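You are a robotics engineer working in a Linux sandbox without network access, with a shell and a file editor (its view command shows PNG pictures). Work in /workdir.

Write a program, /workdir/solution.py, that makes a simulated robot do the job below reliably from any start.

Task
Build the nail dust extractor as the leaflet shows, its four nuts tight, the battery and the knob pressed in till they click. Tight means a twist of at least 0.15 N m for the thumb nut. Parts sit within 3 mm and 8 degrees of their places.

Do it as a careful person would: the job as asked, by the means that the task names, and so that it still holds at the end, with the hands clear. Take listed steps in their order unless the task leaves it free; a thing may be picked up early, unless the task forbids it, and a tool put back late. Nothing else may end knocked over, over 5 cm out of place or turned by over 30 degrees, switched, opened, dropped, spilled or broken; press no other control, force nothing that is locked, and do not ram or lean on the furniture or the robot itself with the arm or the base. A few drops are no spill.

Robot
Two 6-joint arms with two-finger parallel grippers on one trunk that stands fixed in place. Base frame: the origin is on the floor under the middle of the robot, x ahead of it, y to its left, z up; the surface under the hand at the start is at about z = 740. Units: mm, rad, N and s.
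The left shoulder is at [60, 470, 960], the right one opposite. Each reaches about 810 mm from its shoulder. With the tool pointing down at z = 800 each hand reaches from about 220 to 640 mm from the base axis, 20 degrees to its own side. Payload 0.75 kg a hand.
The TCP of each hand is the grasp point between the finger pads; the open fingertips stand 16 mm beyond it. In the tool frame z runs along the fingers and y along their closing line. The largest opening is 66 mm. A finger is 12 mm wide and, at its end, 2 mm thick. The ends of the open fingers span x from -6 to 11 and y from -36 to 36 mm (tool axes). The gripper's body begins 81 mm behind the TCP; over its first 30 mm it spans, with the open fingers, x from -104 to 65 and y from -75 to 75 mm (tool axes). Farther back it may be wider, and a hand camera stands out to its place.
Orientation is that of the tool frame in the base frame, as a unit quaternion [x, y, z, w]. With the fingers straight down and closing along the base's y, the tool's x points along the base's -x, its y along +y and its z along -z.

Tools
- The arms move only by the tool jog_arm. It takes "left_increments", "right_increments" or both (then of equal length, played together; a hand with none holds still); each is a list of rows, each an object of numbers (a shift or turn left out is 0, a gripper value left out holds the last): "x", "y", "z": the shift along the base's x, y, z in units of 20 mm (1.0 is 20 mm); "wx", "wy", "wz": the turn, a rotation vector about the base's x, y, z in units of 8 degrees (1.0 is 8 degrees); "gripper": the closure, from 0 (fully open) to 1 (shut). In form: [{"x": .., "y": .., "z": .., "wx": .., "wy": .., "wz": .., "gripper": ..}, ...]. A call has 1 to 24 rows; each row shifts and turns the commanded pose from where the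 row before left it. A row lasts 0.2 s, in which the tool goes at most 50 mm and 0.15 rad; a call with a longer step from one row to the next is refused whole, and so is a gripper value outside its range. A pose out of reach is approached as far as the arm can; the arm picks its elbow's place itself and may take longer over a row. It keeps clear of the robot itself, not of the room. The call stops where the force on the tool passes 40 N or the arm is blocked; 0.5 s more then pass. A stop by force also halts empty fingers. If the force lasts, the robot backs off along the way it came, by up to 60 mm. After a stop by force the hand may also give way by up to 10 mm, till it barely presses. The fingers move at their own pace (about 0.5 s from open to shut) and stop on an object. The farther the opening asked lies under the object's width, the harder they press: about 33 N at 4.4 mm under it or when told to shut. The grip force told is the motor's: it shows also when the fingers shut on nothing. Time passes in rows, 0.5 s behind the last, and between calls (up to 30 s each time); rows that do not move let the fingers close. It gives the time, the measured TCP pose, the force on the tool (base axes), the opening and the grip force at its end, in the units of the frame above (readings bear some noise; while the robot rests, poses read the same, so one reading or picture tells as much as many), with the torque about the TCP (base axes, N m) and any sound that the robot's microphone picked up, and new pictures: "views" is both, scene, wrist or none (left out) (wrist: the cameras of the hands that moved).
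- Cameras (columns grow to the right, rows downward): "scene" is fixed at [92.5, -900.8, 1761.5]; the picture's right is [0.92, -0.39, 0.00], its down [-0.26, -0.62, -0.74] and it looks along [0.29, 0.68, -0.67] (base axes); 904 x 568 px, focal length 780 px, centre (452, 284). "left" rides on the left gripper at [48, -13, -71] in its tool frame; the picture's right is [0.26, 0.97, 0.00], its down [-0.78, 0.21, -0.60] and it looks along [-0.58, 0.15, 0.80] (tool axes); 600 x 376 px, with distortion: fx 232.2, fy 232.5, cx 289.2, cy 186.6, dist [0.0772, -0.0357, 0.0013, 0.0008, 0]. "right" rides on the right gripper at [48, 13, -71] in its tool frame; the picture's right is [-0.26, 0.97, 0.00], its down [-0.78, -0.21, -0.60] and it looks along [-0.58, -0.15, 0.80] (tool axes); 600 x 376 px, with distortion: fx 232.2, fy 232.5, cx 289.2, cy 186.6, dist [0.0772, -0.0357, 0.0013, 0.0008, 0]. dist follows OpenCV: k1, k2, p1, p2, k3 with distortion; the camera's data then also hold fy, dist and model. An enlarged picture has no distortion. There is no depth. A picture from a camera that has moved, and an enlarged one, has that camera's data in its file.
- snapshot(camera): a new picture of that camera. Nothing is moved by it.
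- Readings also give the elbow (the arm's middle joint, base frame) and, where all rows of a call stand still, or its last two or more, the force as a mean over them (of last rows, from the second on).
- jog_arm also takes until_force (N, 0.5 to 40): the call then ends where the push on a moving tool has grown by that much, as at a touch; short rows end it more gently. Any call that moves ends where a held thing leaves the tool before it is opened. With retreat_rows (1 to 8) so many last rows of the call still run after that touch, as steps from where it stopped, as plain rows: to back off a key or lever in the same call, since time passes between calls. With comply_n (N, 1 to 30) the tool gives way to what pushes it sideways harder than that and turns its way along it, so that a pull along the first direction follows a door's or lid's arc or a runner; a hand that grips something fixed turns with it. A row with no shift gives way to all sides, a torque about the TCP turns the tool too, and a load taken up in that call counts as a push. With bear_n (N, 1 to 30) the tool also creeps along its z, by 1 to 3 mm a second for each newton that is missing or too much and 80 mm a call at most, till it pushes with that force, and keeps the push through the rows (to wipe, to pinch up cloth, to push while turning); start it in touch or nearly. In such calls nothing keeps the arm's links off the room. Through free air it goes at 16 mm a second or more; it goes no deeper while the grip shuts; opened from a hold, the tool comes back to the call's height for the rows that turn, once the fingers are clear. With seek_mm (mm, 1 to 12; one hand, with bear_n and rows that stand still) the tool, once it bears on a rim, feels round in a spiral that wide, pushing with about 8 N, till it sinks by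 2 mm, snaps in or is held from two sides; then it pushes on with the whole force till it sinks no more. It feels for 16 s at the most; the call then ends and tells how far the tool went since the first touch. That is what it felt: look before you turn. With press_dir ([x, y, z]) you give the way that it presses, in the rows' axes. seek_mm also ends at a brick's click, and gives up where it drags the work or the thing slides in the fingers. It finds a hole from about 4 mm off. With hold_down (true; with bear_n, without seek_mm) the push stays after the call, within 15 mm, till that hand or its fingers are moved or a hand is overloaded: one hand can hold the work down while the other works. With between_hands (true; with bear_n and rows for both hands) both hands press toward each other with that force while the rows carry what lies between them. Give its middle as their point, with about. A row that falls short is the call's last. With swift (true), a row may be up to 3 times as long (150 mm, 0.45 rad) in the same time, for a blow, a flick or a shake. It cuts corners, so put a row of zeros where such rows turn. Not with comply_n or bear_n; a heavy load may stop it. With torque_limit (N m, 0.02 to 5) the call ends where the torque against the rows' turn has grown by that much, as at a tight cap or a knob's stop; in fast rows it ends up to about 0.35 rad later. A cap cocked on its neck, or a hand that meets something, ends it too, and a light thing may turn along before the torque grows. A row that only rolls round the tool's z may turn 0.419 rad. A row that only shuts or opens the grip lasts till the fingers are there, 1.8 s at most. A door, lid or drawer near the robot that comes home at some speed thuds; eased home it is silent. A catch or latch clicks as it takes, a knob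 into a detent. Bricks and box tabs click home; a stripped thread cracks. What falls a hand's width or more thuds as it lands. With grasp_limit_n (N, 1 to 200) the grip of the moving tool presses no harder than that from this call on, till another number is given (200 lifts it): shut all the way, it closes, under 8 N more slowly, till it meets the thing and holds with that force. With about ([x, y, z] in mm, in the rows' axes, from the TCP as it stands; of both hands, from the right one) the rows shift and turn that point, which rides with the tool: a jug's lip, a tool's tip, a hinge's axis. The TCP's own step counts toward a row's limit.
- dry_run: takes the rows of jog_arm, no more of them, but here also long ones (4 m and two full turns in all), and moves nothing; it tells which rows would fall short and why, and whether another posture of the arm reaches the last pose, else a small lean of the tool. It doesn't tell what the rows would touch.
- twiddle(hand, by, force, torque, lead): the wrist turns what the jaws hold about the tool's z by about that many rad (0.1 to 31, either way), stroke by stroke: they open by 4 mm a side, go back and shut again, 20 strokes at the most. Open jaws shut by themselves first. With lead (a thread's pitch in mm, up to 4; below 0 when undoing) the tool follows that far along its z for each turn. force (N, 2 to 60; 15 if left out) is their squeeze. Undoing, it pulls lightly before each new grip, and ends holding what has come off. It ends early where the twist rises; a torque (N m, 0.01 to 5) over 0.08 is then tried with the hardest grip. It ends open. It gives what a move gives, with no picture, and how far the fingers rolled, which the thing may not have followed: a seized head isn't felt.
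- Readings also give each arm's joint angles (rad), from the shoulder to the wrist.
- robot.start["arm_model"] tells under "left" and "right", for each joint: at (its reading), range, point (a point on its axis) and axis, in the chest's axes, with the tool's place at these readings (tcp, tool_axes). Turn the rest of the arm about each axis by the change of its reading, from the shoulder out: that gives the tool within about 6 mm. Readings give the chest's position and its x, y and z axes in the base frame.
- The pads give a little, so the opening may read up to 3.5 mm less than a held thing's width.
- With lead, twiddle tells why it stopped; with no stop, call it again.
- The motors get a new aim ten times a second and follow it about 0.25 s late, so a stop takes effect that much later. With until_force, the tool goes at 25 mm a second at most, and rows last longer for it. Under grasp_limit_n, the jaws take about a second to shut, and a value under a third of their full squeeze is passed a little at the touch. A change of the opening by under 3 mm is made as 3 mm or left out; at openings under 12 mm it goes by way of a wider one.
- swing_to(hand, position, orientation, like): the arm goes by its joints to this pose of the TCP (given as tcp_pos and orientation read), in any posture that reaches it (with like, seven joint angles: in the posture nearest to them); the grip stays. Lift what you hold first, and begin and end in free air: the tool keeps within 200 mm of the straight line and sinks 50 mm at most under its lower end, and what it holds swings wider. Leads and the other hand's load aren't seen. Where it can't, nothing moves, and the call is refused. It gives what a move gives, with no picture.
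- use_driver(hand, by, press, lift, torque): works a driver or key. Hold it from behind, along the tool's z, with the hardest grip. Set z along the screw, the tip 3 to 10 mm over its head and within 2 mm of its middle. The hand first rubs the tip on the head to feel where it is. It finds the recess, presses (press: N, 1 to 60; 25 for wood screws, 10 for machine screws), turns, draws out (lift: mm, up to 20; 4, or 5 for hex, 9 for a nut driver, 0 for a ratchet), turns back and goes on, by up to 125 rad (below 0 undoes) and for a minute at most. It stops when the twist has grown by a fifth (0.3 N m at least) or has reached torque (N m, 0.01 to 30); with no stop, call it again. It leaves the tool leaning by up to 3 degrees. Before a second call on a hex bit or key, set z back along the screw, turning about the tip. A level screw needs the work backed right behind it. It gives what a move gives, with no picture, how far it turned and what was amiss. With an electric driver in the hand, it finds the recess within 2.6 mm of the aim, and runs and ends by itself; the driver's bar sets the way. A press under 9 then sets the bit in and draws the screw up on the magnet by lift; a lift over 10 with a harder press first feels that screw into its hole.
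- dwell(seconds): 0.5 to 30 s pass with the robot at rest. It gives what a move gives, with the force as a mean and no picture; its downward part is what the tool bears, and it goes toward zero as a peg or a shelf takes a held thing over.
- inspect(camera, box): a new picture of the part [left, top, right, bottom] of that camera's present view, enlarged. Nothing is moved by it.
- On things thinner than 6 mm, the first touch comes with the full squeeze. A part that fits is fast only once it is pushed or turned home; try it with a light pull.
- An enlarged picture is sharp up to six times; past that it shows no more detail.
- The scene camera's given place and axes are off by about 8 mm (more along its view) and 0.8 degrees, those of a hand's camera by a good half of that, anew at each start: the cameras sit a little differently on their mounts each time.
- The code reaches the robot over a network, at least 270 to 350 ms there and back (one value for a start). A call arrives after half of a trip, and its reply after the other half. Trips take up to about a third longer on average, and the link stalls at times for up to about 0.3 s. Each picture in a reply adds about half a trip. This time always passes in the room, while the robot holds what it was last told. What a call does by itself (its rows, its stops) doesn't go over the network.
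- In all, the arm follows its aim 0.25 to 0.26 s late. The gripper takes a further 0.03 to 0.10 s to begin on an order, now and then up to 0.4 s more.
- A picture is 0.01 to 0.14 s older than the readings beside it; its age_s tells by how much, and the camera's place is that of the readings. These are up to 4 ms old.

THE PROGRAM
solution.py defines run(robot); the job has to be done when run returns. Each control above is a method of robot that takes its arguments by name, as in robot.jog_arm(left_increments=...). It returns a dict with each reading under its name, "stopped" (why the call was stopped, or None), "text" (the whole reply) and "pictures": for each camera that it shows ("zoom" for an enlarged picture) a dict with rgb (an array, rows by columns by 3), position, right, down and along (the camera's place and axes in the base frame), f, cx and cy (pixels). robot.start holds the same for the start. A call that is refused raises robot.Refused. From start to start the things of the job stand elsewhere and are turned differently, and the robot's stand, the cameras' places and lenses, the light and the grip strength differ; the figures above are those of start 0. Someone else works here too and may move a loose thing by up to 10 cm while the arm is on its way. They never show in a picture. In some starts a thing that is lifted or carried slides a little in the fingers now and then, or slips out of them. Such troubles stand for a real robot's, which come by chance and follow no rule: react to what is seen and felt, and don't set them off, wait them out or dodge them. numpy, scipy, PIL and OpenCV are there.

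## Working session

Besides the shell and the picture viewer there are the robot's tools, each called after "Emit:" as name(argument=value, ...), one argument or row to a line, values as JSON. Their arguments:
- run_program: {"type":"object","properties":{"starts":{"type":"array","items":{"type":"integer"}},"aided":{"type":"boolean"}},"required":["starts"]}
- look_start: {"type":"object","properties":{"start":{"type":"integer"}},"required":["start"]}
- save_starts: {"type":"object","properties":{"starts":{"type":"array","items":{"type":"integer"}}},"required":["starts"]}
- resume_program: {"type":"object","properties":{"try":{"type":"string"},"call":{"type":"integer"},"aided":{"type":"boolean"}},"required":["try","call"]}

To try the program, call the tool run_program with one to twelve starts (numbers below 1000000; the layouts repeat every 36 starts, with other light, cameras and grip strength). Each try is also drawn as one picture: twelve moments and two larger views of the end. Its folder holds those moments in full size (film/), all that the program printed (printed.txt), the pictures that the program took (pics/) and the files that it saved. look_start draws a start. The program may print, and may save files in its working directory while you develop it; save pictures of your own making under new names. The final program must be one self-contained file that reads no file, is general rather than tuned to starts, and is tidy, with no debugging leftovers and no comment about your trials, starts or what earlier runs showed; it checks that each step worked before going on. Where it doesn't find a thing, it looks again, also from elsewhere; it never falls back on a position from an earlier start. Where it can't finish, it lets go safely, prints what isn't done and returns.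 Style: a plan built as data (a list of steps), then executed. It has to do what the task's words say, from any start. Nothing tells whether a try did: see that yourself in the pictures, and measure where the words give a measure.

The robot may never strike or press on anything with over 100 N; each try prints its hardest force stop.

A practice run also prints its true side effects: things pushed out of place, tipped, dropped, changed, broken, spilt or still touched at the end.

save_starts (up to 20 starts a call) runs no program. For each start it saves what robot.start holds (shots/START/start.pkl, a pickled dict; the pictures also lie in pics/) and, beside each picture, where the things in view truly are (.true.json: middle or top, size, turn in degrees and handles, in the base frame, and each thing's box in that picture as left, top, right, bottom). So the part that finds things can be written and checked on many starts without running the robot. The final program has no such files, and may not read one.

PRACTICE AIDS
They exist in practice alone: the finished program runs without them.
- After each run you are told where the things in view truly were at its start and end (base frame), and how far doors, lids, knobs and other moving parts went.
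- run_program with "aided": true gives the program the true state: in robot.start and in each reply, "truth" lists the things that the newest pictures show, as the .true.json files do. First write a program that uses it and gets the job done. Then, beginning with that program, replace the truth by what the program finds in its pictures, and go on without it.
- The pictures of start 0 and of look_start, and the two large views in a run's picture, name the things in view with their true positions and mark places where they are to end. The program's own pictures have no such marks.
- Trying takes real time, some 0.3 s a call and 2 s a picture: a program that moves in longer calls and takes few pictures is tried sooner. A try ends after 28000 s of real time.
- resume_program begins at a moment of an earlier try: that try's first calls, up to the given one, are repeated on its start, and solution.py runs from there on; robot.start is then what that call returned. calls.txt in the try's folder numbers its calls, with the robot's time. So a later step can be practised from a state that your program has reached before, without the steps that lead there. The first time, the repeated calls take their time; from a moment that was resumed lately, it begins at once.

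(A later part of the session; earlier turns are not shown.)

```bash
cd /workdir; cat src/c_vision.py src/d_parts.py src/e_calibration.py
```

```text
# ---------------------------------------------------------------- pictures

def camera_pose(picture):
    axes = np.column_stack([picture["right"], picture["down"], picture["along"]])
    return pose(picture["position"], Rotation.from_matrix(axes).as_matrix())


class View:
    """A picture with the place that it was taken from."""

    def __init__(self, picture, place, arm=None, angles=None):
        self.rgb, self.pose, self.angles = picture["rgb"], place, angles
        self.height, self.width = self.rgb.shape[:2]
        self.focal = np.array([picture["f"], picture.get("fy", picture["f"])])
        self.centre = np.array([picture["cx"], picture["cy"]]) - 0.5
        self.lens = np.array(picture["dist"], float) if "dist" in picture else None
        self.tone = np.log(self.rgb.astype(np.float32) + 12)
        self.free = np.ones((self.height, self.width), np.uint8)
        dark = (self.rgb.max(2) < 62).astype(np.uint8)
        self.free = 1 - cv2.dilate(cv2.morphologyEx(dark, cv2.MORPH_OPEN, np.ones((9, 9))), np.ones((7, 7)))

    @property
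    def eye(self):
        return self.pose[:3, 3]

    def depth(self, points):
        return (points - self.eye) @ self.pose[:3, 2]

    def project(self, points):
        local = (points - self.eye) @ self.pose[:3, :3]
        ray = local[..., :2] / np.maximum(local[..., 2:], 1)
        if self.lens is not None:
            k1, k2, p1, p2 = self.lens[:4]
            x, y = ray[..., 0], ray[..., 1]
            r = np.minimum(x * x + y * y, 2.2)
            gain = 1 + k1 * r + k2 * r * r
            ray = np.stack([x * gain + 2 * p1 * x * y + p2 * (r + 2 * x * x),
                            y * gain + p1 * (r + 2 * y * y) + 2 * p2 * x * y], -1)
        return ray * self.focal + self.centre

    def rays(self, pixels):
        ray = (np.reshape(pixels, (-1, 1, 2)) - self.centre) / self.focal
        if self.lens is not None:
            ray = cv2.undistortPoints(ray, np.eye(3), self.lens)
        return np.c_[ray.reshape(-1, 2), np.ones(len(ray))] @ self.pose[:3, :3].T

    def on_level(self, pixels, z):
        rays = self.rays(pixels)
        return self.eye + rays * ((z - self.eye[2]) / np.minimum(rays[:, 2:], -1e-3))

    def sample(self, image, pixels, blend_mode=cv2.INTER_LINEAR, border=cv2.BORDER_REPLICATE):
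        pixels = pixels.astype(np.float32)
        return cv2.remap(image, pixels[..., 0], pixels[..., 1], blend_mode, borderMode=border)

    def shows(self, pixels):
        """Which pixels lie in the picture and clear of the fingers."""
        x, y = np.clip(np.rint(pixels[..., 0]), 0, self.width - 1), np.clip(np.rint(pixels[..., 1]), 0, self.height - 1)
        inside = (x > 2) & (x < self.width - 3) & (y > 2) & (y < self.height - 3)
        return inside & (self.free[y.astype(int), x.astype(int)] > 0)

    def edge_maps(self, slack):
        """For each of eight directions, how strong an edge runs within slack pixels."""
        tone = cv2.GaussianBlur(self.tone, (0, 0), 0.9)
        dx, dy = cv2.Sobel(tone, cv2.CV_32F, 1, 0) / 4, cv2.Sobel(tone, cv2.CV_32F, 0, 1) / 4
        steps = np.array([contrast(dx * np.cos(a) + dy * np.sin(a)) for a in np.arange(8, dtype=np.float32) * np.pi / 8])
        steps *= (steps > 0.9 * steps.max(0)) * self.free
        disc = cv2.getStructuringElement(cv2.MORPH_ELLIPSE, (2 * slack + 1,) * 2)
        return np.array([cv2.GaussianBlur(cv2.dilate(s * s / (s * s + 0.005), disc), (0, 0), slack * 0.7) for s in steps])


def contrast(step):
    """Size of a step in log colour, with a change of hue counted more than one of brightness."""
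    grey = step.mean(-1)
    return np.sqrt(grey ** 2 + 2 * ((step - grey[..., None]) ** 2).sum(-1))


class Shape:
    """The edges of a part in its own frame, and the solids that hide them."""

    def __init__(self, step=4.0):
        self.step = step
        self.edges = np.zeros((0, 9))
        self.rods, self.boxes, self.drums = [], [], []

    def line(self, a, b, bright=(0, 0, 0)):
        """An edge; bright points to the side that is the lighter one, where that is known."""
        a, b = np.array(a, float), np.array(b, float)
        count = max(1, int(np.linalg.norm(b - a) / self.step))
        points = a + (np.arange(count)[:, None] + 0.5) / count * (b - a)
        self.edges = np.vstack([self.edges, np.c_[points, np.tile(np.r_[unit(b - a), bright], (count, 1))]])

    def rectangle(self, x0, x1, y0, y1, z, inside=0):
        """Inside is 1 where the inside is the lighter, -1 where it is the darker."""
        self.line((x0, y0, z), (x0, y1, z), (inside, 0, 0))
        self.line((x1, y0, z), (x1, y1, z), (-inside, 0, 0))
        self.line((x0, y0, z), (x1, y0, z), (0, inside, 0))
        self.line((x0, y1, z), (x1, y1, z), (0, -inside, 0))

    def circle(self, x, y, z, radius, inside=0):
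        count = max(12, int(2 * np.pi * radius / self.step))
        angle = np.arange(count) * 2 * np.pi / count
        out = np.c_[np.cos(angle), np.sin(angle), 0 * angle]
        self.edges = np.vstack([self.edges, np.c_[[x, y, z] + radius * out, np.cross(UP, out), -inside * out]])

    def visible(self, eye):
        """Rows of point, direction and lighter side for the edges that can be seen from the eye."""
        edges = [self.edges]
        for x, y, radius, z0, z1 in self.rods:
            away = np.r_[eye[:2] - [x, y], 0]
            ratio = radius / np.linalg.norm(away)
            heights = np.linspace(z0, z1, max(2, int(2 * (z1 - z0) / self.step)))
            for side in (1, -1) if ratio < 0.7 else ():
                rim = [x, y, 0] + radius * (unit(away) * ratio + side * np.cross(UP, unit(away)) * np.sqrt(1 - ratio ** 2))
                edges.append(np.c_[rim + heights[:, None] * UP, np.tile([0, 0, 1, 0, 0, 0], (len(heights), 1))])
        edges = np.vstack(edges)
        return edges[~self.hides(edges[:, :3], eye)]

    def hides(self, points, eye):
        ray = eye - points
        ray[np.abs(ray) < 1e-6] = 1e-6
        hidden = np.zeros(len(points), bool)
        for low, high in self.boxes:
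            a, b = (np.add(low, 0.3) - points) / ray, (np.subtract(high, 0.3) - points) / ray
            enter, leave = np.minimum(a, b).max(1), np.maximum(a, b).min(1)
            hidden |= (enter < leave) & (leave > 0) & (enter < 1)
        for x, y, radius, z0, z1 in self.drums:
            a, b = (z0 + 0.1 - points[:, 2]) / ray[:, 2], (z1 - 0.1 - points[:, 2]) / ray[:, 2]
            enter, leave = np.maximum(np.minimum(a, b), 0), np.minimum(np.maximum(a, b), 1)
            offset = points[:, :2] - [x, y]
            nearest = np.clip(-(offset * ray[:, :2]).sum(1) / (ray[:, :2] ** 2).sum(1), enter, leave)
            hidden |= (enter < leave) & (np.linalg.norm(offset + nearest[:, None] * ray[:, :2], axis=1) < radius - 0.15)
        return hidden


def edge_pixels(view, shape, place, covers=()):
    """Points, pixels, normals and lighter sides of a shape's edges that the view shows."""
    edges = shape.visible(carry(inverse(place), view.eye))
    points = carry(place, edges[:, :3])
    pixels = view.project(points)
    keep = view.shows(pixels) & (view.depth(points) > 20)
    for cover, cover_place in covers:
        back = inverse(cover_place)
        keep &= ~cover.hides(carry(back, points), carry(back, view.eye))
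    edges, points, pixels = edges[keep], points[keep], pixels[keep]
    along = view.project(points + 0.3 * edges[:, 3:6] @ place[:3, :3].T) - pixels
    normals = along[:, ::-1] * [-1, 1] / (np.linalg.norm(along, axis=1)[:, None] + 1e-9)
    lighter = view.project(points + 0.3 * edges[:, 6:] @ place[:3, :3].T) - pixels
    return points, pixels, normals, np.sign((lighter * normals).sum(1).round(6))


def edge_candidates(view, pixels, normals, lighter, reach):
    """Offsets and weights of the picture's edges along each normal."""
    offsets = np.arange(-reach - 2, reach + 3)
    across = pixels[:, None] + normals[:, None] * offsets[None, :, None]
    along = (normals[:, ::-1] * [1, -1])[:, None]
    profile = sum(view.sample(view.tone, across + k * along) for k in (-3, -1.5, 0, 1.5, 3)) / 5
    step = profile[:, 2:] - profile[:, :-2]
    size = contrast(step) * view.shows(across[:, 1:-1])
    size[step.mean(2) * lighter[:, None] < -0.01] *= 0.15
    before, here, after = size[:, :-2], size[:, 1:-1], size[:, 2:]
    peak = (here > before) & (here >= after) & (before > 0) & (after > 0)
    fraction = 0.5 * (before - after) / np.minimum(before - 2 * here + after, -1e-9)
    return offsets[2:-2] + peak * fraction, peak * (here ** 2 / (here ** 2 + 0.06 ** 2)) ** 1.5


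class Fit:
    """A shape's pose as its edges in some views tell it, given a guess and that guess's covariance."""
    WIDE, NEAR, FINE = (9, 7, 5, 3.5, 2.5, 1.7, 1.2, 1), (4, 3, 2, 1.4, 1), (2, 1.4, 1)

    def __init__(self, views, shape, guess, covariance, blurs=NEAR, start=None, covers=()):
        self.pose = guess if start is None else start
        self.pivot = pivot = guess[:3, 3]
        self.support, self.count, self.information = 0.0, 0, np.zeros((6, 6))
        prior = np.linalg.inv(covariance)
        for blur in blurs:
            slopes, offsets, weights = [], [], []
            for view in views:
                points, pixels, normals, lighter = edge_pixels(view, shape, self.pose, covers)
                if len(points):
                    push = np.stack([((view.project(points + 0.05 * axis) - pixels) * normals).sum(1) / 0.05
                                     for axis in np.eye(3)], 1)
                    slopes.append(np.c_[push, np.cross(points - pivot, push)])
                    found = edge_candidates(view, pixels, normals, lighter, int(2.5 * blur) + 2)
                    offsets.append(found[0])
                    weights.append(found[1])
            if not slopes:
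                self.support, self.count = 0.0, 0
                break
            slopes, offsets, weights = np.vstack(slopes), np.vstack(offsets), np.vstack(weights)
            so_far, twist = twist_between(guess, self.pose, pivot), np.zeros(6)
            for _ in range(4):
                likely = weights * np.exp(-0.5 * ((offsets - (slopes @ twist)[:, None]) / blur) ** 2)
                total = likely.sum(1)
                trust = 0.3 * total / (total + 0.15) / blur ** 2
                aim = (likely * offsets).sum(1) / (total + 1e-9)
                self.information = slopes.T @ (slopes * trust[:, None])
                twist = np.linalg.solve(self.information + prior, slopes.T @ (trust * aim) - prior @ so_far)
            self.pose = nudged(self.pose, twist, pivot)
            self.support, self.count = likely.max(1).sum(), len(likely)
        self.covariance = np.linalg.inv(self.information + prior)

    @property
    def quality(self):
        return self.support / (self.count + 5)


def search(views, shape, places, yaws, keep=5, slack=2, least=0.3):
    """The flat poses among these places and yaws at which the shape's edges best meet the pictures' edges."""
    scores, counts = np.zeros((2, len(yaws), len(places)))
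    middle = places.mean(0)
    for view in views:
        maps = view.edge_maps(slack)
        for i, yaw in enumerate(yaws):
            edges = shape.visible(carry(inverse(flat(middle, yaw)), view.eye))
            edges = edges[::len(edges) // 150 + 1]
            turn = spin([0, 0, yaw])
            points = places[:, None] + edges[:, :3] @ turn.T
            pixels = view.project(points)
            along = view.project(points + edges[:, 3:6] @ turn.T) - pixels
            bins = np.rint(np.arctan2(along[..., 0], -along[..., 1]) * 8 / np.pi).astype(int) % 8
            shown = view.shows(pixels)
            x, y = (np.rint(pixels) * shown[..., None]).astype(int).transpose(2, 0, 1)
            scores[i] += (maps[bins, y, x] * shown).sum(1) / len(edges)
            counts[i] += shown.mean(1)
    scores /= counts + least
    best = []
    for _ in range(keep):
        i, j = np.unravel_index(scores.argmax(), scores.shape)
        best.append(flat(places[j], yaws[i]))
        scores[np.ix_(np.abs(wrapped(yaws - yaws[i])) < 0.15, np.linalg.norm(places - places[j], axis=1) < 10)] = -1
    return best


def grid(middle, half_x, half_y, step):
    x, y = np.meshgrid(np.arange(-half_x, half_x + 0.1, step), np.arange(-half_y, half_y + 0.1, step))
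    return np.c_[x.ravel(), y.ravel(), 0 * x.ravel()] + middle


# ---------------------------------------------------------------- the parts (mm)

WALL_TOP, FLOOR, DECK = 77.7, 8.5, 46.1
POSTS = [(52.5, 52.5), (52.5, -52.5), (-52.5, 52.5), (-52.5, -52.5)]


def housing_shape():
    """Origin on the table under the middle of the posts; x to the back, y to the left."""
    s = Shape()
    s.rectangle(-81.9, 132.1, -81.9, 81.9, WALL_TOP)
    s.rectangle(-78.2, 78.2, -78.2, 78.2, WALL_TOP, -1)
    s.rectangle(-81.9, 132.1, -134.1, -81.9, DECK)
    s.rectangle(25.1, 93.8, -125.2, -90.6, DECK, -1)
    s.rectangle(25.1, 93.8, -125.2, -90.6, DECK - 24.4)
    s.rectangle(-78.2, 78.2, -78.2, 78.2, FLOOR)
    s.line((-81.9, -134.1, 6), (132.1, -134.1, 6))
    s.line((-81.9, -134.1, 6), (-81.9, -81.9, 6))
    s.line((-81.9, -134.1, 6), (-81.9, -134.1, DECK))
    s.line((-81.9, -81.9, 6), (-81.9, -81.9, DECK))
    s.line((-81.9, 81.9, 6), (-81.9, 81.9, WALL_TOP))
    s.rods = [(x, y, 2.35, FLOOR + 3, 85) for x, y in POSTS]
    s.rods += [(105, 50, 3.8, 79, 85), (105, -50, 3.8, 79, 85), (-42, -108, 2.85, DECK + 1, 53)]
    s.boxes = [((-82, -82, 0), (-78, 82, WALL_TOP)), ((78, -82, 0), (132, 82, WALL_TOP)),
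               ((-82, 78, 0), (132, 82, WALL_TOP)), ((-82, -82, 0), (132, -78, WALL_TOP)),
               ((-82, -134, 0), (25, -80, DECK)), ((94, -134, 0), (132, -80, DECK)),
               ((-82, -134, 0), (132, -125.2, DECK)), ((-82, -90.6, 0), (132, -80, DECK))]
    return s


# ---------------------------------------------------------------- calibration

class Calibration:
    """Finds each arm's joint offsets and camera mount from its views of things that lie flat and still."""
    ARM_DOUBT = np.r_[0.03, 0.03, 0.04, 0.06, 0.04, 0.05, [4.0] * 3, [0.005] * 3]

    def __init__(self, arms):
        self.arms = arms
        self.state = np.zeros(24)
        self.prior = self.state.copy()
        self.doubt = np.tile(self.ARM_DOUBT, 2)
        self.covariance = np.diag(self.doubt ** 2)
        self.marks, self.sightings = {}, []

    def add_mark(self, name, place):
        self.marks[name] = len(self.state)
        values = np.r_[place[:3, 3], yaw_of(place)]
        self.state, self.prior = np.r_[self.state, values], np.r_[self.prior, values]
        self.doubt = np.r_[self.doubt, 40, 40, 1.0, 0.2]
        self.solve(0)

    def mark(self, name, state=None):
        values = (self.state if state is None else state)[self.marks[name]:]
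        return flat(values[:3], values[3])

    def seen_from(self, state, arm, angles, name):
        """The pose of a mark in the camera's frame."""
        values = state[12 * self.arms.index(arm):]
        camera = arm.chain.forward(angles + values[:6]) @ arm.nominal_mount @ pose(values[6:9], spin(values[9:12]))
        return inverse(camera) @ self.mark(name, state)

    def miss(self, arm, angles, name, camera, place):
        """How far the model puts a mark from this place, and how that changes with the model."""
        def error(state):
            return twist_between(place, camera @ self.seen_from(state, arm, angles, name), place[:3, 3])
        now, slopes = error(self.state), np.zeros((6, len(self.state)))
        first = 12 * self.arms.index(arm)
        for i in [*range(first, first + 12), *range(self.marks[name], self.marks[name] + 4)]:
            slopes[:, i] = (error(self.state + 1e-5 * np.eye(len(self.state))[i]) - now) / 1e-5
        return now, slopes

    def expect(self, arm, view, name):
        """Where the view should show a mark, with the covariance of that."""
        place = self.mark(name)
        slopes = self.miss(arm, view.angles, name, view.pose, place)[1]
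        return place, slopes @ self.covariance @ slopes.T + moved_spread(spread(1, 0.25), place[:3, 3] - view.eye)

    def add(self, arm, view, name, fit):
        floor = moved_spread(spread(0.25, 0.06), fit.pose[:3, 3] - view.eye) + spread(0.15, 0.06)
        covariance = np.linalg.inv(fit.information + np.linalg.inv(spread(100, 30))) * 4 + floor
        self.sightings.append((arm, view.angles, name, view.pose, fit.pose, np.linalg.inv(covariance)))
        self.solve()

    def solve(self, rounds=3):
        self.misfits = []
        for i in range(rounds + 1):
            matrix, vector = np.diag(self.doubt ** -2.0), (self.prior - self.state) / self.doubt ** 2
            self.misfits = []
            for *sighting, weight in self.sightings:
                error, slopes = self.miss(*sighting)
                self.misfits.append(error @ weight @ error)
                weight = weight / (1 + (i > 0) * self.misfits[-1] / 20)
                matrix, vector = matrix + slopes.T @ weight @ slopes, vector - slopes.T @ weight @ error
            self.covariance = np.linalg.inv(matrix)
            if rounds:
                self.state = self.state + self.covariance @ vector
        for arm, values in zip(self.arms, self.state[:24].reshape(2, 12)):
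            arm.offsets, arm.mount = values[:6].copy(), pose(values[6:9], spin(values[9:]))
```

```bash
cd /workdir; cat dev/x_close.py dev/build.py dev/mont.py dev/plot.py
```

```text
import pickle,time
np.set_printoptions(suppress=True,precision=1,linewidth=200)
SIGHT=unit([-0.30,0.0,1.0])
def aim(arm,target,dist,yaw,lean,roll=0):
    t=hand_pose((0,0,0),yaw,lean)@pose(axes=spin([roll,0,0]))
    return shifted(t,target-carry(t,arm.nominal_mount[:3,3]+dist*SIGHT))
def travel(arm,goal,z=930):
    t=arm.tool; q0=arm.angles(); 
    if t[2,3]<z-5:
        try: arm.slide(raised(t,z-t[2,3]),35)
        except Trouble: arm.slide(raised(t,(z-t[2,3])/2),35)
    q0=arm.angles(); hi=raised(goal,max(0,z-goal[2,3])); q1=arm.posture(hi)
    if q1 is None: hi=raised(goal,max(0,z-goal[2,3])/2); q1=arm.posture(hi)
    if q1 is None: hi=goal; q1=arm.posture(hi)
    n=int(max(np.abs(q1-q0)/[.07,.07,.12,.12,.12,.12]))+1
    s=arm.play([q0+(q1-q0)*(i+1)/n for i in range(n)])
    if hi[2,3]>goal[2,3]: s=s or arm.slide(goal)
    if s: print('STOP',s)
def park(arm):
    travel(arm,hand_pose((330,arm.chain.shoulder[1]*1.05,1020)))
def zoom(arm,pts,view=None,margin=12):
    cam=arm.tool@arm.nominal_mount@arm.mount
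    p=dict(arm.robot.start['pictures'][arm.side]); v=View(p,cam); u=v.project(np.array(pts,float))
    lo,hi=np.clip(u.min(0)-margin,0,[600,376]),np.clip(u.max(0)+margin,0,[600,376])
    return arm.look([*lo,*hi])
def calibrate(robot):
    L,R=arms=[Arm(robot,'left'),Arm(robot,'right')]; H=housing_shape(); cal=Calibration(arms)
    for a in arms: a.anchor()
    park(R); travel(L,hand_pose((350,100,1040)))
    v=L.look()
    c=search([v],H,grid([470,80,740],130,200,8),np.radians(np.arange(-180,180,5.)),keep=8)
    b=max([Fit([v],H,g,moved_spread(spread(9,4),g[:3,3]-v.eye)+spread([10,10,1],[.1,.1,4]),Fit.NEAR) for g in c],key=lambda f:f.quality*min(1,f.count/300))
    cal.add_mark('housing',flat([*b.pose[:2,3],TABLE],yaw_of(b.pose))); cal.add(L,v,'housing',b)
    rng=np.random.default_rng(0)
    for a in arms:
        mid=carry(cal.mark('housing'),[20,-30,50]); rad=heading(mid-a.chain.shoulder); C=[]
        for _ in range(600):
            d=rng.uniform(200,420); t=aim(a,mid,d,rad+rng.uniform(-2,2),rng.uniform(-.4,.7),rng.uniform(-.5,.5))
            if t[2,3]<900 or t[0,3]>mid[0]+30 or carry(t,[-120,0,-100])[0]>mid[0]+150 or carry(t,[-120,0,-100])[2]<900: continue
            q=a.posture(t)
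            if q is None or abs(q[3])>1: continue
            cam=t@a.nominal_mount; J=cal.miss(a,q,'housing',cam,cal.mark('housing'))[1]
            C.append((t,J,moved_spread(spread(.25,.06),mid-cam[:3,3])+spread(d*d/3e5,d/3000)))
        P=cal.covariance.copy(); picks=[]
        for i in range(9):
            k=int(np.argmax([np.linalg.slogdet(J@P@J.T+N)[1]-np.linalg.slogdet(N)[1] for t,J,N in C])); t,J,N=C.pop(k)
            P=P-P@J.T@np.linalg.solve(J@P@J.T+N,J@P); picks.append(t)
        while picks:
            k=int(np.argmin([np.abs(a.posture(t)-a.angles()).max() for t in picks])); t=picks.pop(k)
            travel(a,t,0); v=a.look(); g,cov=cal.expect(a,v,'housing')
            starts=[g]+[nudged(g,rng.multivariate_normal(np.zeros(6),cov),g[:3,3]) for _ in range(25 if np.trace(cov[:3,:3])>50 else 3)]
            b=max([Fit([v],H,g,cov,Fit.NEAR,s) for s in starts],key=lambda f:f.quality*min(1,f.count/300))
            z=zoom(a,carry(b.pose,[[x,y,60] for x in(-82,132) for y in(-134,82)]))
            b=Fit([z,v],H,g,cov*25,Fit.FINE,b.pose)
            if b.quality>.45: cal.add(a,v,'housing',b)
            print(a.side,len(C),round(b.quality,2),b.count,twist_between(g,b.pose,g[:3,3])*[1,1,1,57,57,57],np.sqrt(np.diag(cov))*[1,1,1,57,57,57])
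        park(a)
    print('misfit',np.array(cal.misfits)); print('state',cal.state[:24].reshape(2,12)*([1e3]*6+[1]*3+[1e3]*3),cal.state[24:]*[1,1,1,57.3]); print('sd',np.sqrt(np.diag(cal.covariance))[:24].reshape(2,12)*([1e3]*6+[1]*3+[1e3]*3))
    return arms,cal
def keep(v): return dict(rgb=v.rgb,pose=v.pose,f=v.focal,c=v.centre,lens=v.lens)
def run(robot):
    truth=robot.start['truth']; arms,cal=calibrate(robot); L,R=arms; OUT=[]
    print('t',L.reply['time'],R.reply['time'],time.process_time())
    seen=set()
    todo=[(t['name'],np.array(t['centre'],float),max(t['size'])) for t in truth if t['name'] not in seen and not seen.add(t['name']) and 'housing' not in t['name']]
    gr=[t for t in todo if 'grille' in t[0]][0][1]
    todo.append(('battery',gr+[-50,-120,5],130))
    for name,c,size in todo:
        a=L if c[1]>60 else R; rad=heading(c-a.chain.shoulder)
        for yaw,lean,roll in ((0,-.28,0),(0,.5,0),(1.2,.1,.3),(-1.2,.1,-.3),(0,.15,0)):
            t=aim(a,c,170+size*.9,rad+yaw,lean,roll)
            if a.posture(t) is None or t[2,3]<835 or carry(t,[-120,0,-100])[0]>730: continue
            travel(a,t,900); a.settle(t,1,3,2)
            z=zoom(a,[c+np.array([x,y,z])*size for x in(-.55,.55) for y in (-.55,.55) for z in (-.1,.1)],margin=4); OUT.append((name,c,keep(z)))
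        park(a)
    sc=robot.snapshot(camera='scene')['pictures']['scene']; sv=View(sc,camera_pose(sc)); OUT.append(('scene',None,keep(sv)))
    for k,yaw in enumerate((0,np.pi/2)):
        p=np.array([330,-250,1000.]); t=hand_pose(p,heading(p-sv.eye)+yaw); travel(R,t); R.open_to(20); R.settle(t)
        u=sv.project(p+[0,0,70]); w=140*sv.focal[0]/sv.depth(p)
        z=robot.inspect(camera='scene',box=[int(x) for x in (u[0]-w,u[1]-w*.8,u[0]+w,u[1]+w*.8)])['pictures']['zoom']; OUT.append(('hand',R.tool,keep(View(z,camera_pose(z)))))
    for a in arms:
        travel(a,hand_pose((400,a.chain.shoulder[1]*.6,950),0,.3))
        for g in (66,40,20,0):
            a.open_to(g); v=a.look(); OUT.append(('finger',(a.side,a.gap,a.tool),keep(v))); v=a.look([170,80,430,240]); OUT.append(('fingerz',(a.side,a.gap,a.tool),keep(v)))
    # motion accuracy
    a=L; rng=np.random.default_rng(1)
    for base in (hand_pose((470,130,880),-.7),hand_pose((350,350,860),-.4),hand_pose((520,50,880),-.7,.3)):
        travel(a,base); 
        for i in range(4):
            g=shifted(base,rng.normal(size=3)*[3,3,5]); t0=a.reply['time']; a.slide(g); e0=twist_between(a.tool,g,g[:3,3])*[1,1,1,57,57,57]; ok=a.settle(g)
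            print('settle',e0,ok,twist_between(a.tool,g,g[:3,3])*[1,1,1,57,57,57],round(a.reply['time']-t0,1),a.lead*1000 if i==3 else '')
        for i in range(6):
            g=raised(g,-4); a.play(a.postures_along([raised(g,2),g]),0); print('  down',twist_between(a.tool,g,g[:3,3])*[1,1,1,57,57,57],np.array(a.reading('ft_force')))
    pickle.dump((truth,cal.state,OUT),open('close.pkl','wb'))
import sys,glob
s=''.join(open(f).read() for f in sorted(glob.glob('/workdir/src/*.py')))
for f in sys.argv[1:]: s+='\n\n'+open(f'/workdir/dev/{f}.py').read()
compile(s,'solution.py','exec'); open('/workdir/solution.py','w').write(s)
import sys,cv2,numpy as np
# mont.py out cols scale files...
out,cols,sc=sys.argv[1],int(sys.argv[2]),float(sys.argv[3])
ims=[]
for f in sys.argv[4:]:
    im=cv2.imread(f); im=cv2.resize(im,None,fx=sc,fy=sc,interpolation=cv2.INTER_AREA if sc<1 else cv2.INTER_CUBIC)
    cv2.putText(im,f.split('/')[-1][:-4],(3,14),0,.5,(0,255,255),1); ims.append(im)
h=max(i.shape[0] for i in ims); w=max(i.shape[1] for i in ims)
rows=(len(ims)+cols-1)//cols
M=np.zeros((rows*h,cols*w,3),np.uint8)
for k,i in enumerate(ims): M[k//cols*h:k//cols*h+i.shape[0],k%cols*w:k%cols*w+i.shape[1]]=i
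cv2.imwrite(out,M)
import cv2,numpy as np
COL=[(200,0,0),(0,0,220),(0,150,0),(0,150,200),(150,0,150),(150,150,0),(0,0,0),(120,120,120)]
def plot(series,title='',w=400,h=260,line=True):
    im=np.full((h,w,3),255,np.uint8)
    X=np.concatenate([np.asarray(s[0],float) for s in series]);Y=np.concatenate([np.asarray(s[1],float) for s in series])
    x0,x1,y0,y1=X.min(),X.max()+1e-9,Y.min(),Y.max()+1e-9
    f=lambda x,y:(int(40+(x-x0)/(x1-x0)*(w-50)),int(h-20-(y-y0)/(y1-y0)*(h-40)))
    if y0<0<y1: cv2.line(im,f(x0,0),f(x1,0),(200,200,200))
    if x0<0<x1: cv2.line(im,f(0,y0),f(0,y1),(200,200,200))
    for k,s in enumerate(series):
        P=[f(x,y) for x,y in zip(s[0],s[1])]
        for i,p in enumerate(P):
            cv2.circle(im,p,2,COL[k%8],-1)
            if i and line: cv2.line(im,P[i-1],p,COL[k%8])
    for t,p in ((f'{y1:.3g}',(0,24)),(f'{y0:.3g}',(0,h-20)),(f'{x0:.3g}',(35,h-5)),(f'{x1:.3g}',(w-45,h-5)),(title,(60,12))): cv2.putText(im,t,p,0,.4,(0,0,0))
    return im
def grid(ims,cols,fn=None):
    h=max(i.shape[0] for i in ims); w=max(i.shape[1] for i in ims)
    M=np.zeros(((len(ims)+cols-1)//cols*h,cols*w,3),np.uint8)
    for k,i in enumerate(ims): M[k//cols*h:k//cols*h+i.shape[0],k%cols*w:k%cols*w+i.shape[1]]=i
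    if fn: cv2.imwrite(fn,M)
    return M
```

```bash
cd /workdir; mkdir -p out/close; cat > dev/cl.py <<'E'
import pickle,cv2,numpy as np,sys
for st in (4,13,9):
    truth,state,OUT=pickle.load(open(f'runs/008_start{st}/close.pkl','rb'))
    print(st,[ (i,o[0]) for i,o in enumerate(OUT)])
    for i,o in enumerate(OUT):
        cv2.imwrite(f'out/close/s{st}_{i:02d}_{o[0].replace(" ","_")}.png',o[2]['rgb'][...,::-1])
E
python3 dev/cl.py; ls out/close | head -150 | tr '\n' ' '
```

```text
4 [(0, 'fan damper'), (1, 'fan damper'), (2, 'fan damper'), (3, 'fan damper'), (4, 'frame spacer'), (5, 'frame spacer'), (6, 'frame spacer'), (7, 'frame spacer'), (8, 'extractor fan'), (9, 'extractor fan'), (10, 'extractor fan'), (11, 'extractor fan'), (12, 'extractor fan'), (13, 'filter frame'), (14, 'filter frame'), (15, 'filter frame'), (16, 'filter frame'), (17, 'filter cassette'), (18, 'filter cassette'), (19, 'filter cassette'), (20, 'filter cassette'), (21, 'extractor grille'), (22, 'extractor grille'), (23, 'extractor grille'), (24, 'extractor grille'), (25, 'wrist rest'), (26, 'wrist rest'), (27, 'wrist rest'), (28, 'wrist rest'), (29, 'wrist rest'), (30, 'thumb nut'), (31, 'thumb nut'), (32, 'thumb nut'), (33, 'thumb nut'), (34, 'battery'), (35, 'battery'), (36, 'battery'), (37, 'battery'), (38, 'battery'), (39, 'scene'), (40, 'hand'), (41, 'hand'), (42, 'finger'), (43, 'fingerz'), (44, 'finger'), (45, 'fingerz'), (46, 'finger'), (47, 'fingerz'), (48, 'finger'), (49, 'fingerz'), (50, 'finger'), (51, 'fingerz'), (52, 'finger'), (53, 'fingerz'), (54, 'finger'), (55, 'fingerz'), (56, 'finger'), (57, 'fingerz')]
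13 [(0, 'fan damper'), (1, 'fan damper'), (2, 'fan damper'), (3, 'fan damper'), (4, 'frame spacer'), (5, 'frame spacer'), (6, 'frame spacer'), (7, 'frame spacer'), (8, 'extractor fan'), (9, 'extractor fan'), (10, 'extractor fan'), (11, 'extractor fan'), (12, 'extractor fan'), (13, 'filter frame'), (14, 'filter frame'), (15, 'filter frame'), (16, 'filter frame'), (17, 'filter frame'), (18, 'filter cassette'), (19, 'filter cassette'), (20, 'filter cassette'), (21, 'filter cassette'), (22, 'filter cassette'), (23, 'extractor grille'), (24, 'extractor grille'), (25, 'extractor grille'), (26, 'extractor grille'), (27, 'wrist rest'), (28, 'wrist rest'), (29, 'wrist rest'), (30, 'wrist rest'), (31, 'wrist rest'), (32, 'thumb nut'), (33, 'thumb nut'), (34, 'thumb nut'), (35, 'thumb nut'), (36, 'battery'), (37, 'battery'), (38, 'battery'), (39, 'battery'), (40, 'scene'), (41, 'hand'), (42, 'hand'), (43, 'finger'), (44, 'fingerz'), (45, 'finger'), (46, 'fingerz'), (47, 'finger'), (48, 'fingerz'), (49, 'finger'), (50, 'fingerz'), (51, 'finger'), (52, 'fingerz'), (53, 'finger'), (54, 'fingerz'), (55, 'finger'), (56, 'fingerz'), (57, 'finger'), (58, 'fingerz')]
9 [(0, 'fan damper'), (1, 'fan damper'), (2, 'fan damper'), (3, 'fan damper'), (4, 'frame spacer'), (5, 'frame spacer'), (6, 'frame spacer'), (7, 'frame spacer'), (8, 'extractor fan'), (9, 'extractor fan'), (10, 'extractor fan'), (11, 'extractor fan'), (12, 'extractor fan'), (13, 'filter frame'), (14, 'filter frame'), (15, 'filter frame'), (16, 'filter frame'), (17, 'filter frame'), (18, 'filter cassette'), (19, 'filter cassette'), (20, 'filter cassette'), (21, 'extractor grille'), (22, 'extractor grille'), (23, 'extractor grille'), (24, 'extractor grille'), (25, 'wrist rest'), (26, 'wrist rest'), (27, 'wrist rest'), (28, 'wrist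 rest'), (29, 'wrist rest'), (30, 'thumb nut'), (31, 'thumb nut'), (32, 'thumb nut'), (33, 'thumb nut'), (34, 'battery'), (35, 'battery'), (36, 'battery'), (37, 'battery'), (38, 'battery'), (39, 'scene'), (40, 'hand'), (41, 'hand'), (42, 'finger'), (43, 'fingerz'), (44, 'finger'), (45, 'fingerz'), (46, 'finger'), (47, 'fingerz'), (48, 'finger'), (49, 'fingerz'), (50, 'finger'), (51, 'fingerz'), (52, 'finger'), (53, 'fingerz'), (54, 'finger'), (55, 'fingerz'), (56, 'finger'), (57, 'fingerz')]
s13_00_fan_damper.png s13_01_fan_damper.png s13_02_fan_damper.png s13_03_fan_damper.png s13_04_frame_spacer.png s13_05_frame_spacer.png s13_06_frame_spacer.png s13_07_frame_spacer.png s13_08_extractor_fan.png s13_09_extractor_fan.png s13_10_extractor_fan.png s13_11_extractor_fan.png s13_12_extractor_fan.png s13_13_filter_frame.png s13_14_filter_frame.png s13_15_filter_frame.png s13_16_filter_frame.png s13_17_filter_frame.png s13_18_filter_cassette.png s13_19_filter_cassette.png s13_20_filter_cassette.png s13_21_filter_cassette.png s13_22_filter_cassette.png s13_23_extractor_grille.png s13_24_extractor_grille.png s13_25_extractor_grille.png s13_26_extractor_grille.png s13_27_wrist_rest.png s13_28_wrist_rest.png s13_29_wrist_rest.png s13_30_wrist_rest.png s13_31_wrist_rest.png s13_32_thumb_nut.png s13_33_thumb_nut.png s13_34_thumb_nut.png s13_35_thumb_nut.png s13_36_battery.png s13_37_battery.png s13_38_battery.png s13_39_battery.png s13_40_scene.png s13_41_hand.png s13_42_hand.png s13_43_finger.png s13_44_fingerz.png s13_45_finger.png s13_46_fingerz.png s13_47_finger.png s13_48_fingerz.png s13_49_finger.png s13_50_fingerz.png s13_51_finger.png s13_52_fingerz.png s13_53_finger.png s13_54_fingerz.png s13_55_finger.png s13_56_fingerz.png s13_57_finger.png s13_58_fingerz.png s4_00_fan_damper.png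 s4_01_fan_damper.png s4_02_fan_damper.png s4_03_fan_damper.png s4_04_frame_spacer.png s4_05_frame_spacer.png s4_06_frame_spacer.png s4_07_frame_spacer.png s4_08_extractor_fan.png s4_09_extractor_fan.png s4_10_extractor_fan.png s4_11_extractor_fan.png s4_12_extractor_fan.png s4_13_filter_frame.png s4_14_filter_frame.png s4_15_filter_frame.png s4_16_filter_frame.png s4_17_filter_cassette.png s4_18_filter_cassette.png s4_19_filter_cassette.png s4_20_filter_cassette.png s4_21_extractor_grille.png s4_22_extractor_grille.png s4_23_extractor_grille.png s4_24_extractor_grille.png s4_25_wrist_rest.png s4_26_wrist_rest.png s4_27_wrist_rest.png s4_28_wrist_rest.png s4_29_wrist_rest.png s4_30_thumb_nut.png s4_31_thumb_nut.png s4_32_thumb_nut.png s4_33_thumb_nut.png s4_34_battery.png s4_35_battery.png s4_36_battery.png s4_37_battery.png s4_38_battery.png s4_39_scene.png s4_40_hand.png s4_41_hand.png s4_42_finger.png s4_43_fingerz.png s4_44_finger.png s4_45_fingerz.png s4_46_finger.png s4_47_fingerz.png s4_48_finger.png s4_49_fingerz.png s4_50_finger.png s4_51_fingerz.png s4_52_finger.png s4_53_fingerz.png s4_54_finger.png s4_55_fingerz.png s4_56_finger.png s4_57_fingerz.png s9_00_fan_damper.png s9_01_fan_damper.png s9_02_fan_damper.png s9_03_fan_damper.png s9_04_frame_spacer.png s9_05_frame_spacer.png s9_06_frame_spacer.png s9_07_frame_spacer.png s9_08_extractor_fan.png s9_09_extractor_fan.png s9_10_extractor_fan.png s9_11_extractor_fan.png s9_12_extractor_fan.png s9_13_filter_frame.png s9_14_filter_frame.png s9_15_filter_frame.png s9_16_filter_frame.png s9_17_filter_frame.png s9_18_filter_cassette.png s9_19_filter_cassette.png s9_20_filter_cassette.png s9_21_extractor_grille.png s9_22_extractor_grille.png s9_23_extractor_grille.png s9_24_extractor_grille.png s9_25_wrist_rest.png s9_26_wrist_rest.png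 s9_27_wrist_rest.png s9_28_wrist_rest.png s9_29_wrist_rest.png s9_30_thumb_nut.png s9_31_thumb_nut.png s9_32_thumb_nut.png 
```

```bash
cd /workdir/out/close; python3 ../../dev/mont.py ../m1.png 4 0.75 s4_0[0-7]* s4_3[0-3]* s13_3[2-5]*; python3 ../../dev/mont.py ../m2.png 3 1 s4_0[89]* s4_1[0-6]*; python3 ../../dev/mont.py ../m3.png 3 1 s4_1[7-9]* s4_2[0-4]* s13_23*
```

```text
(no output)
```

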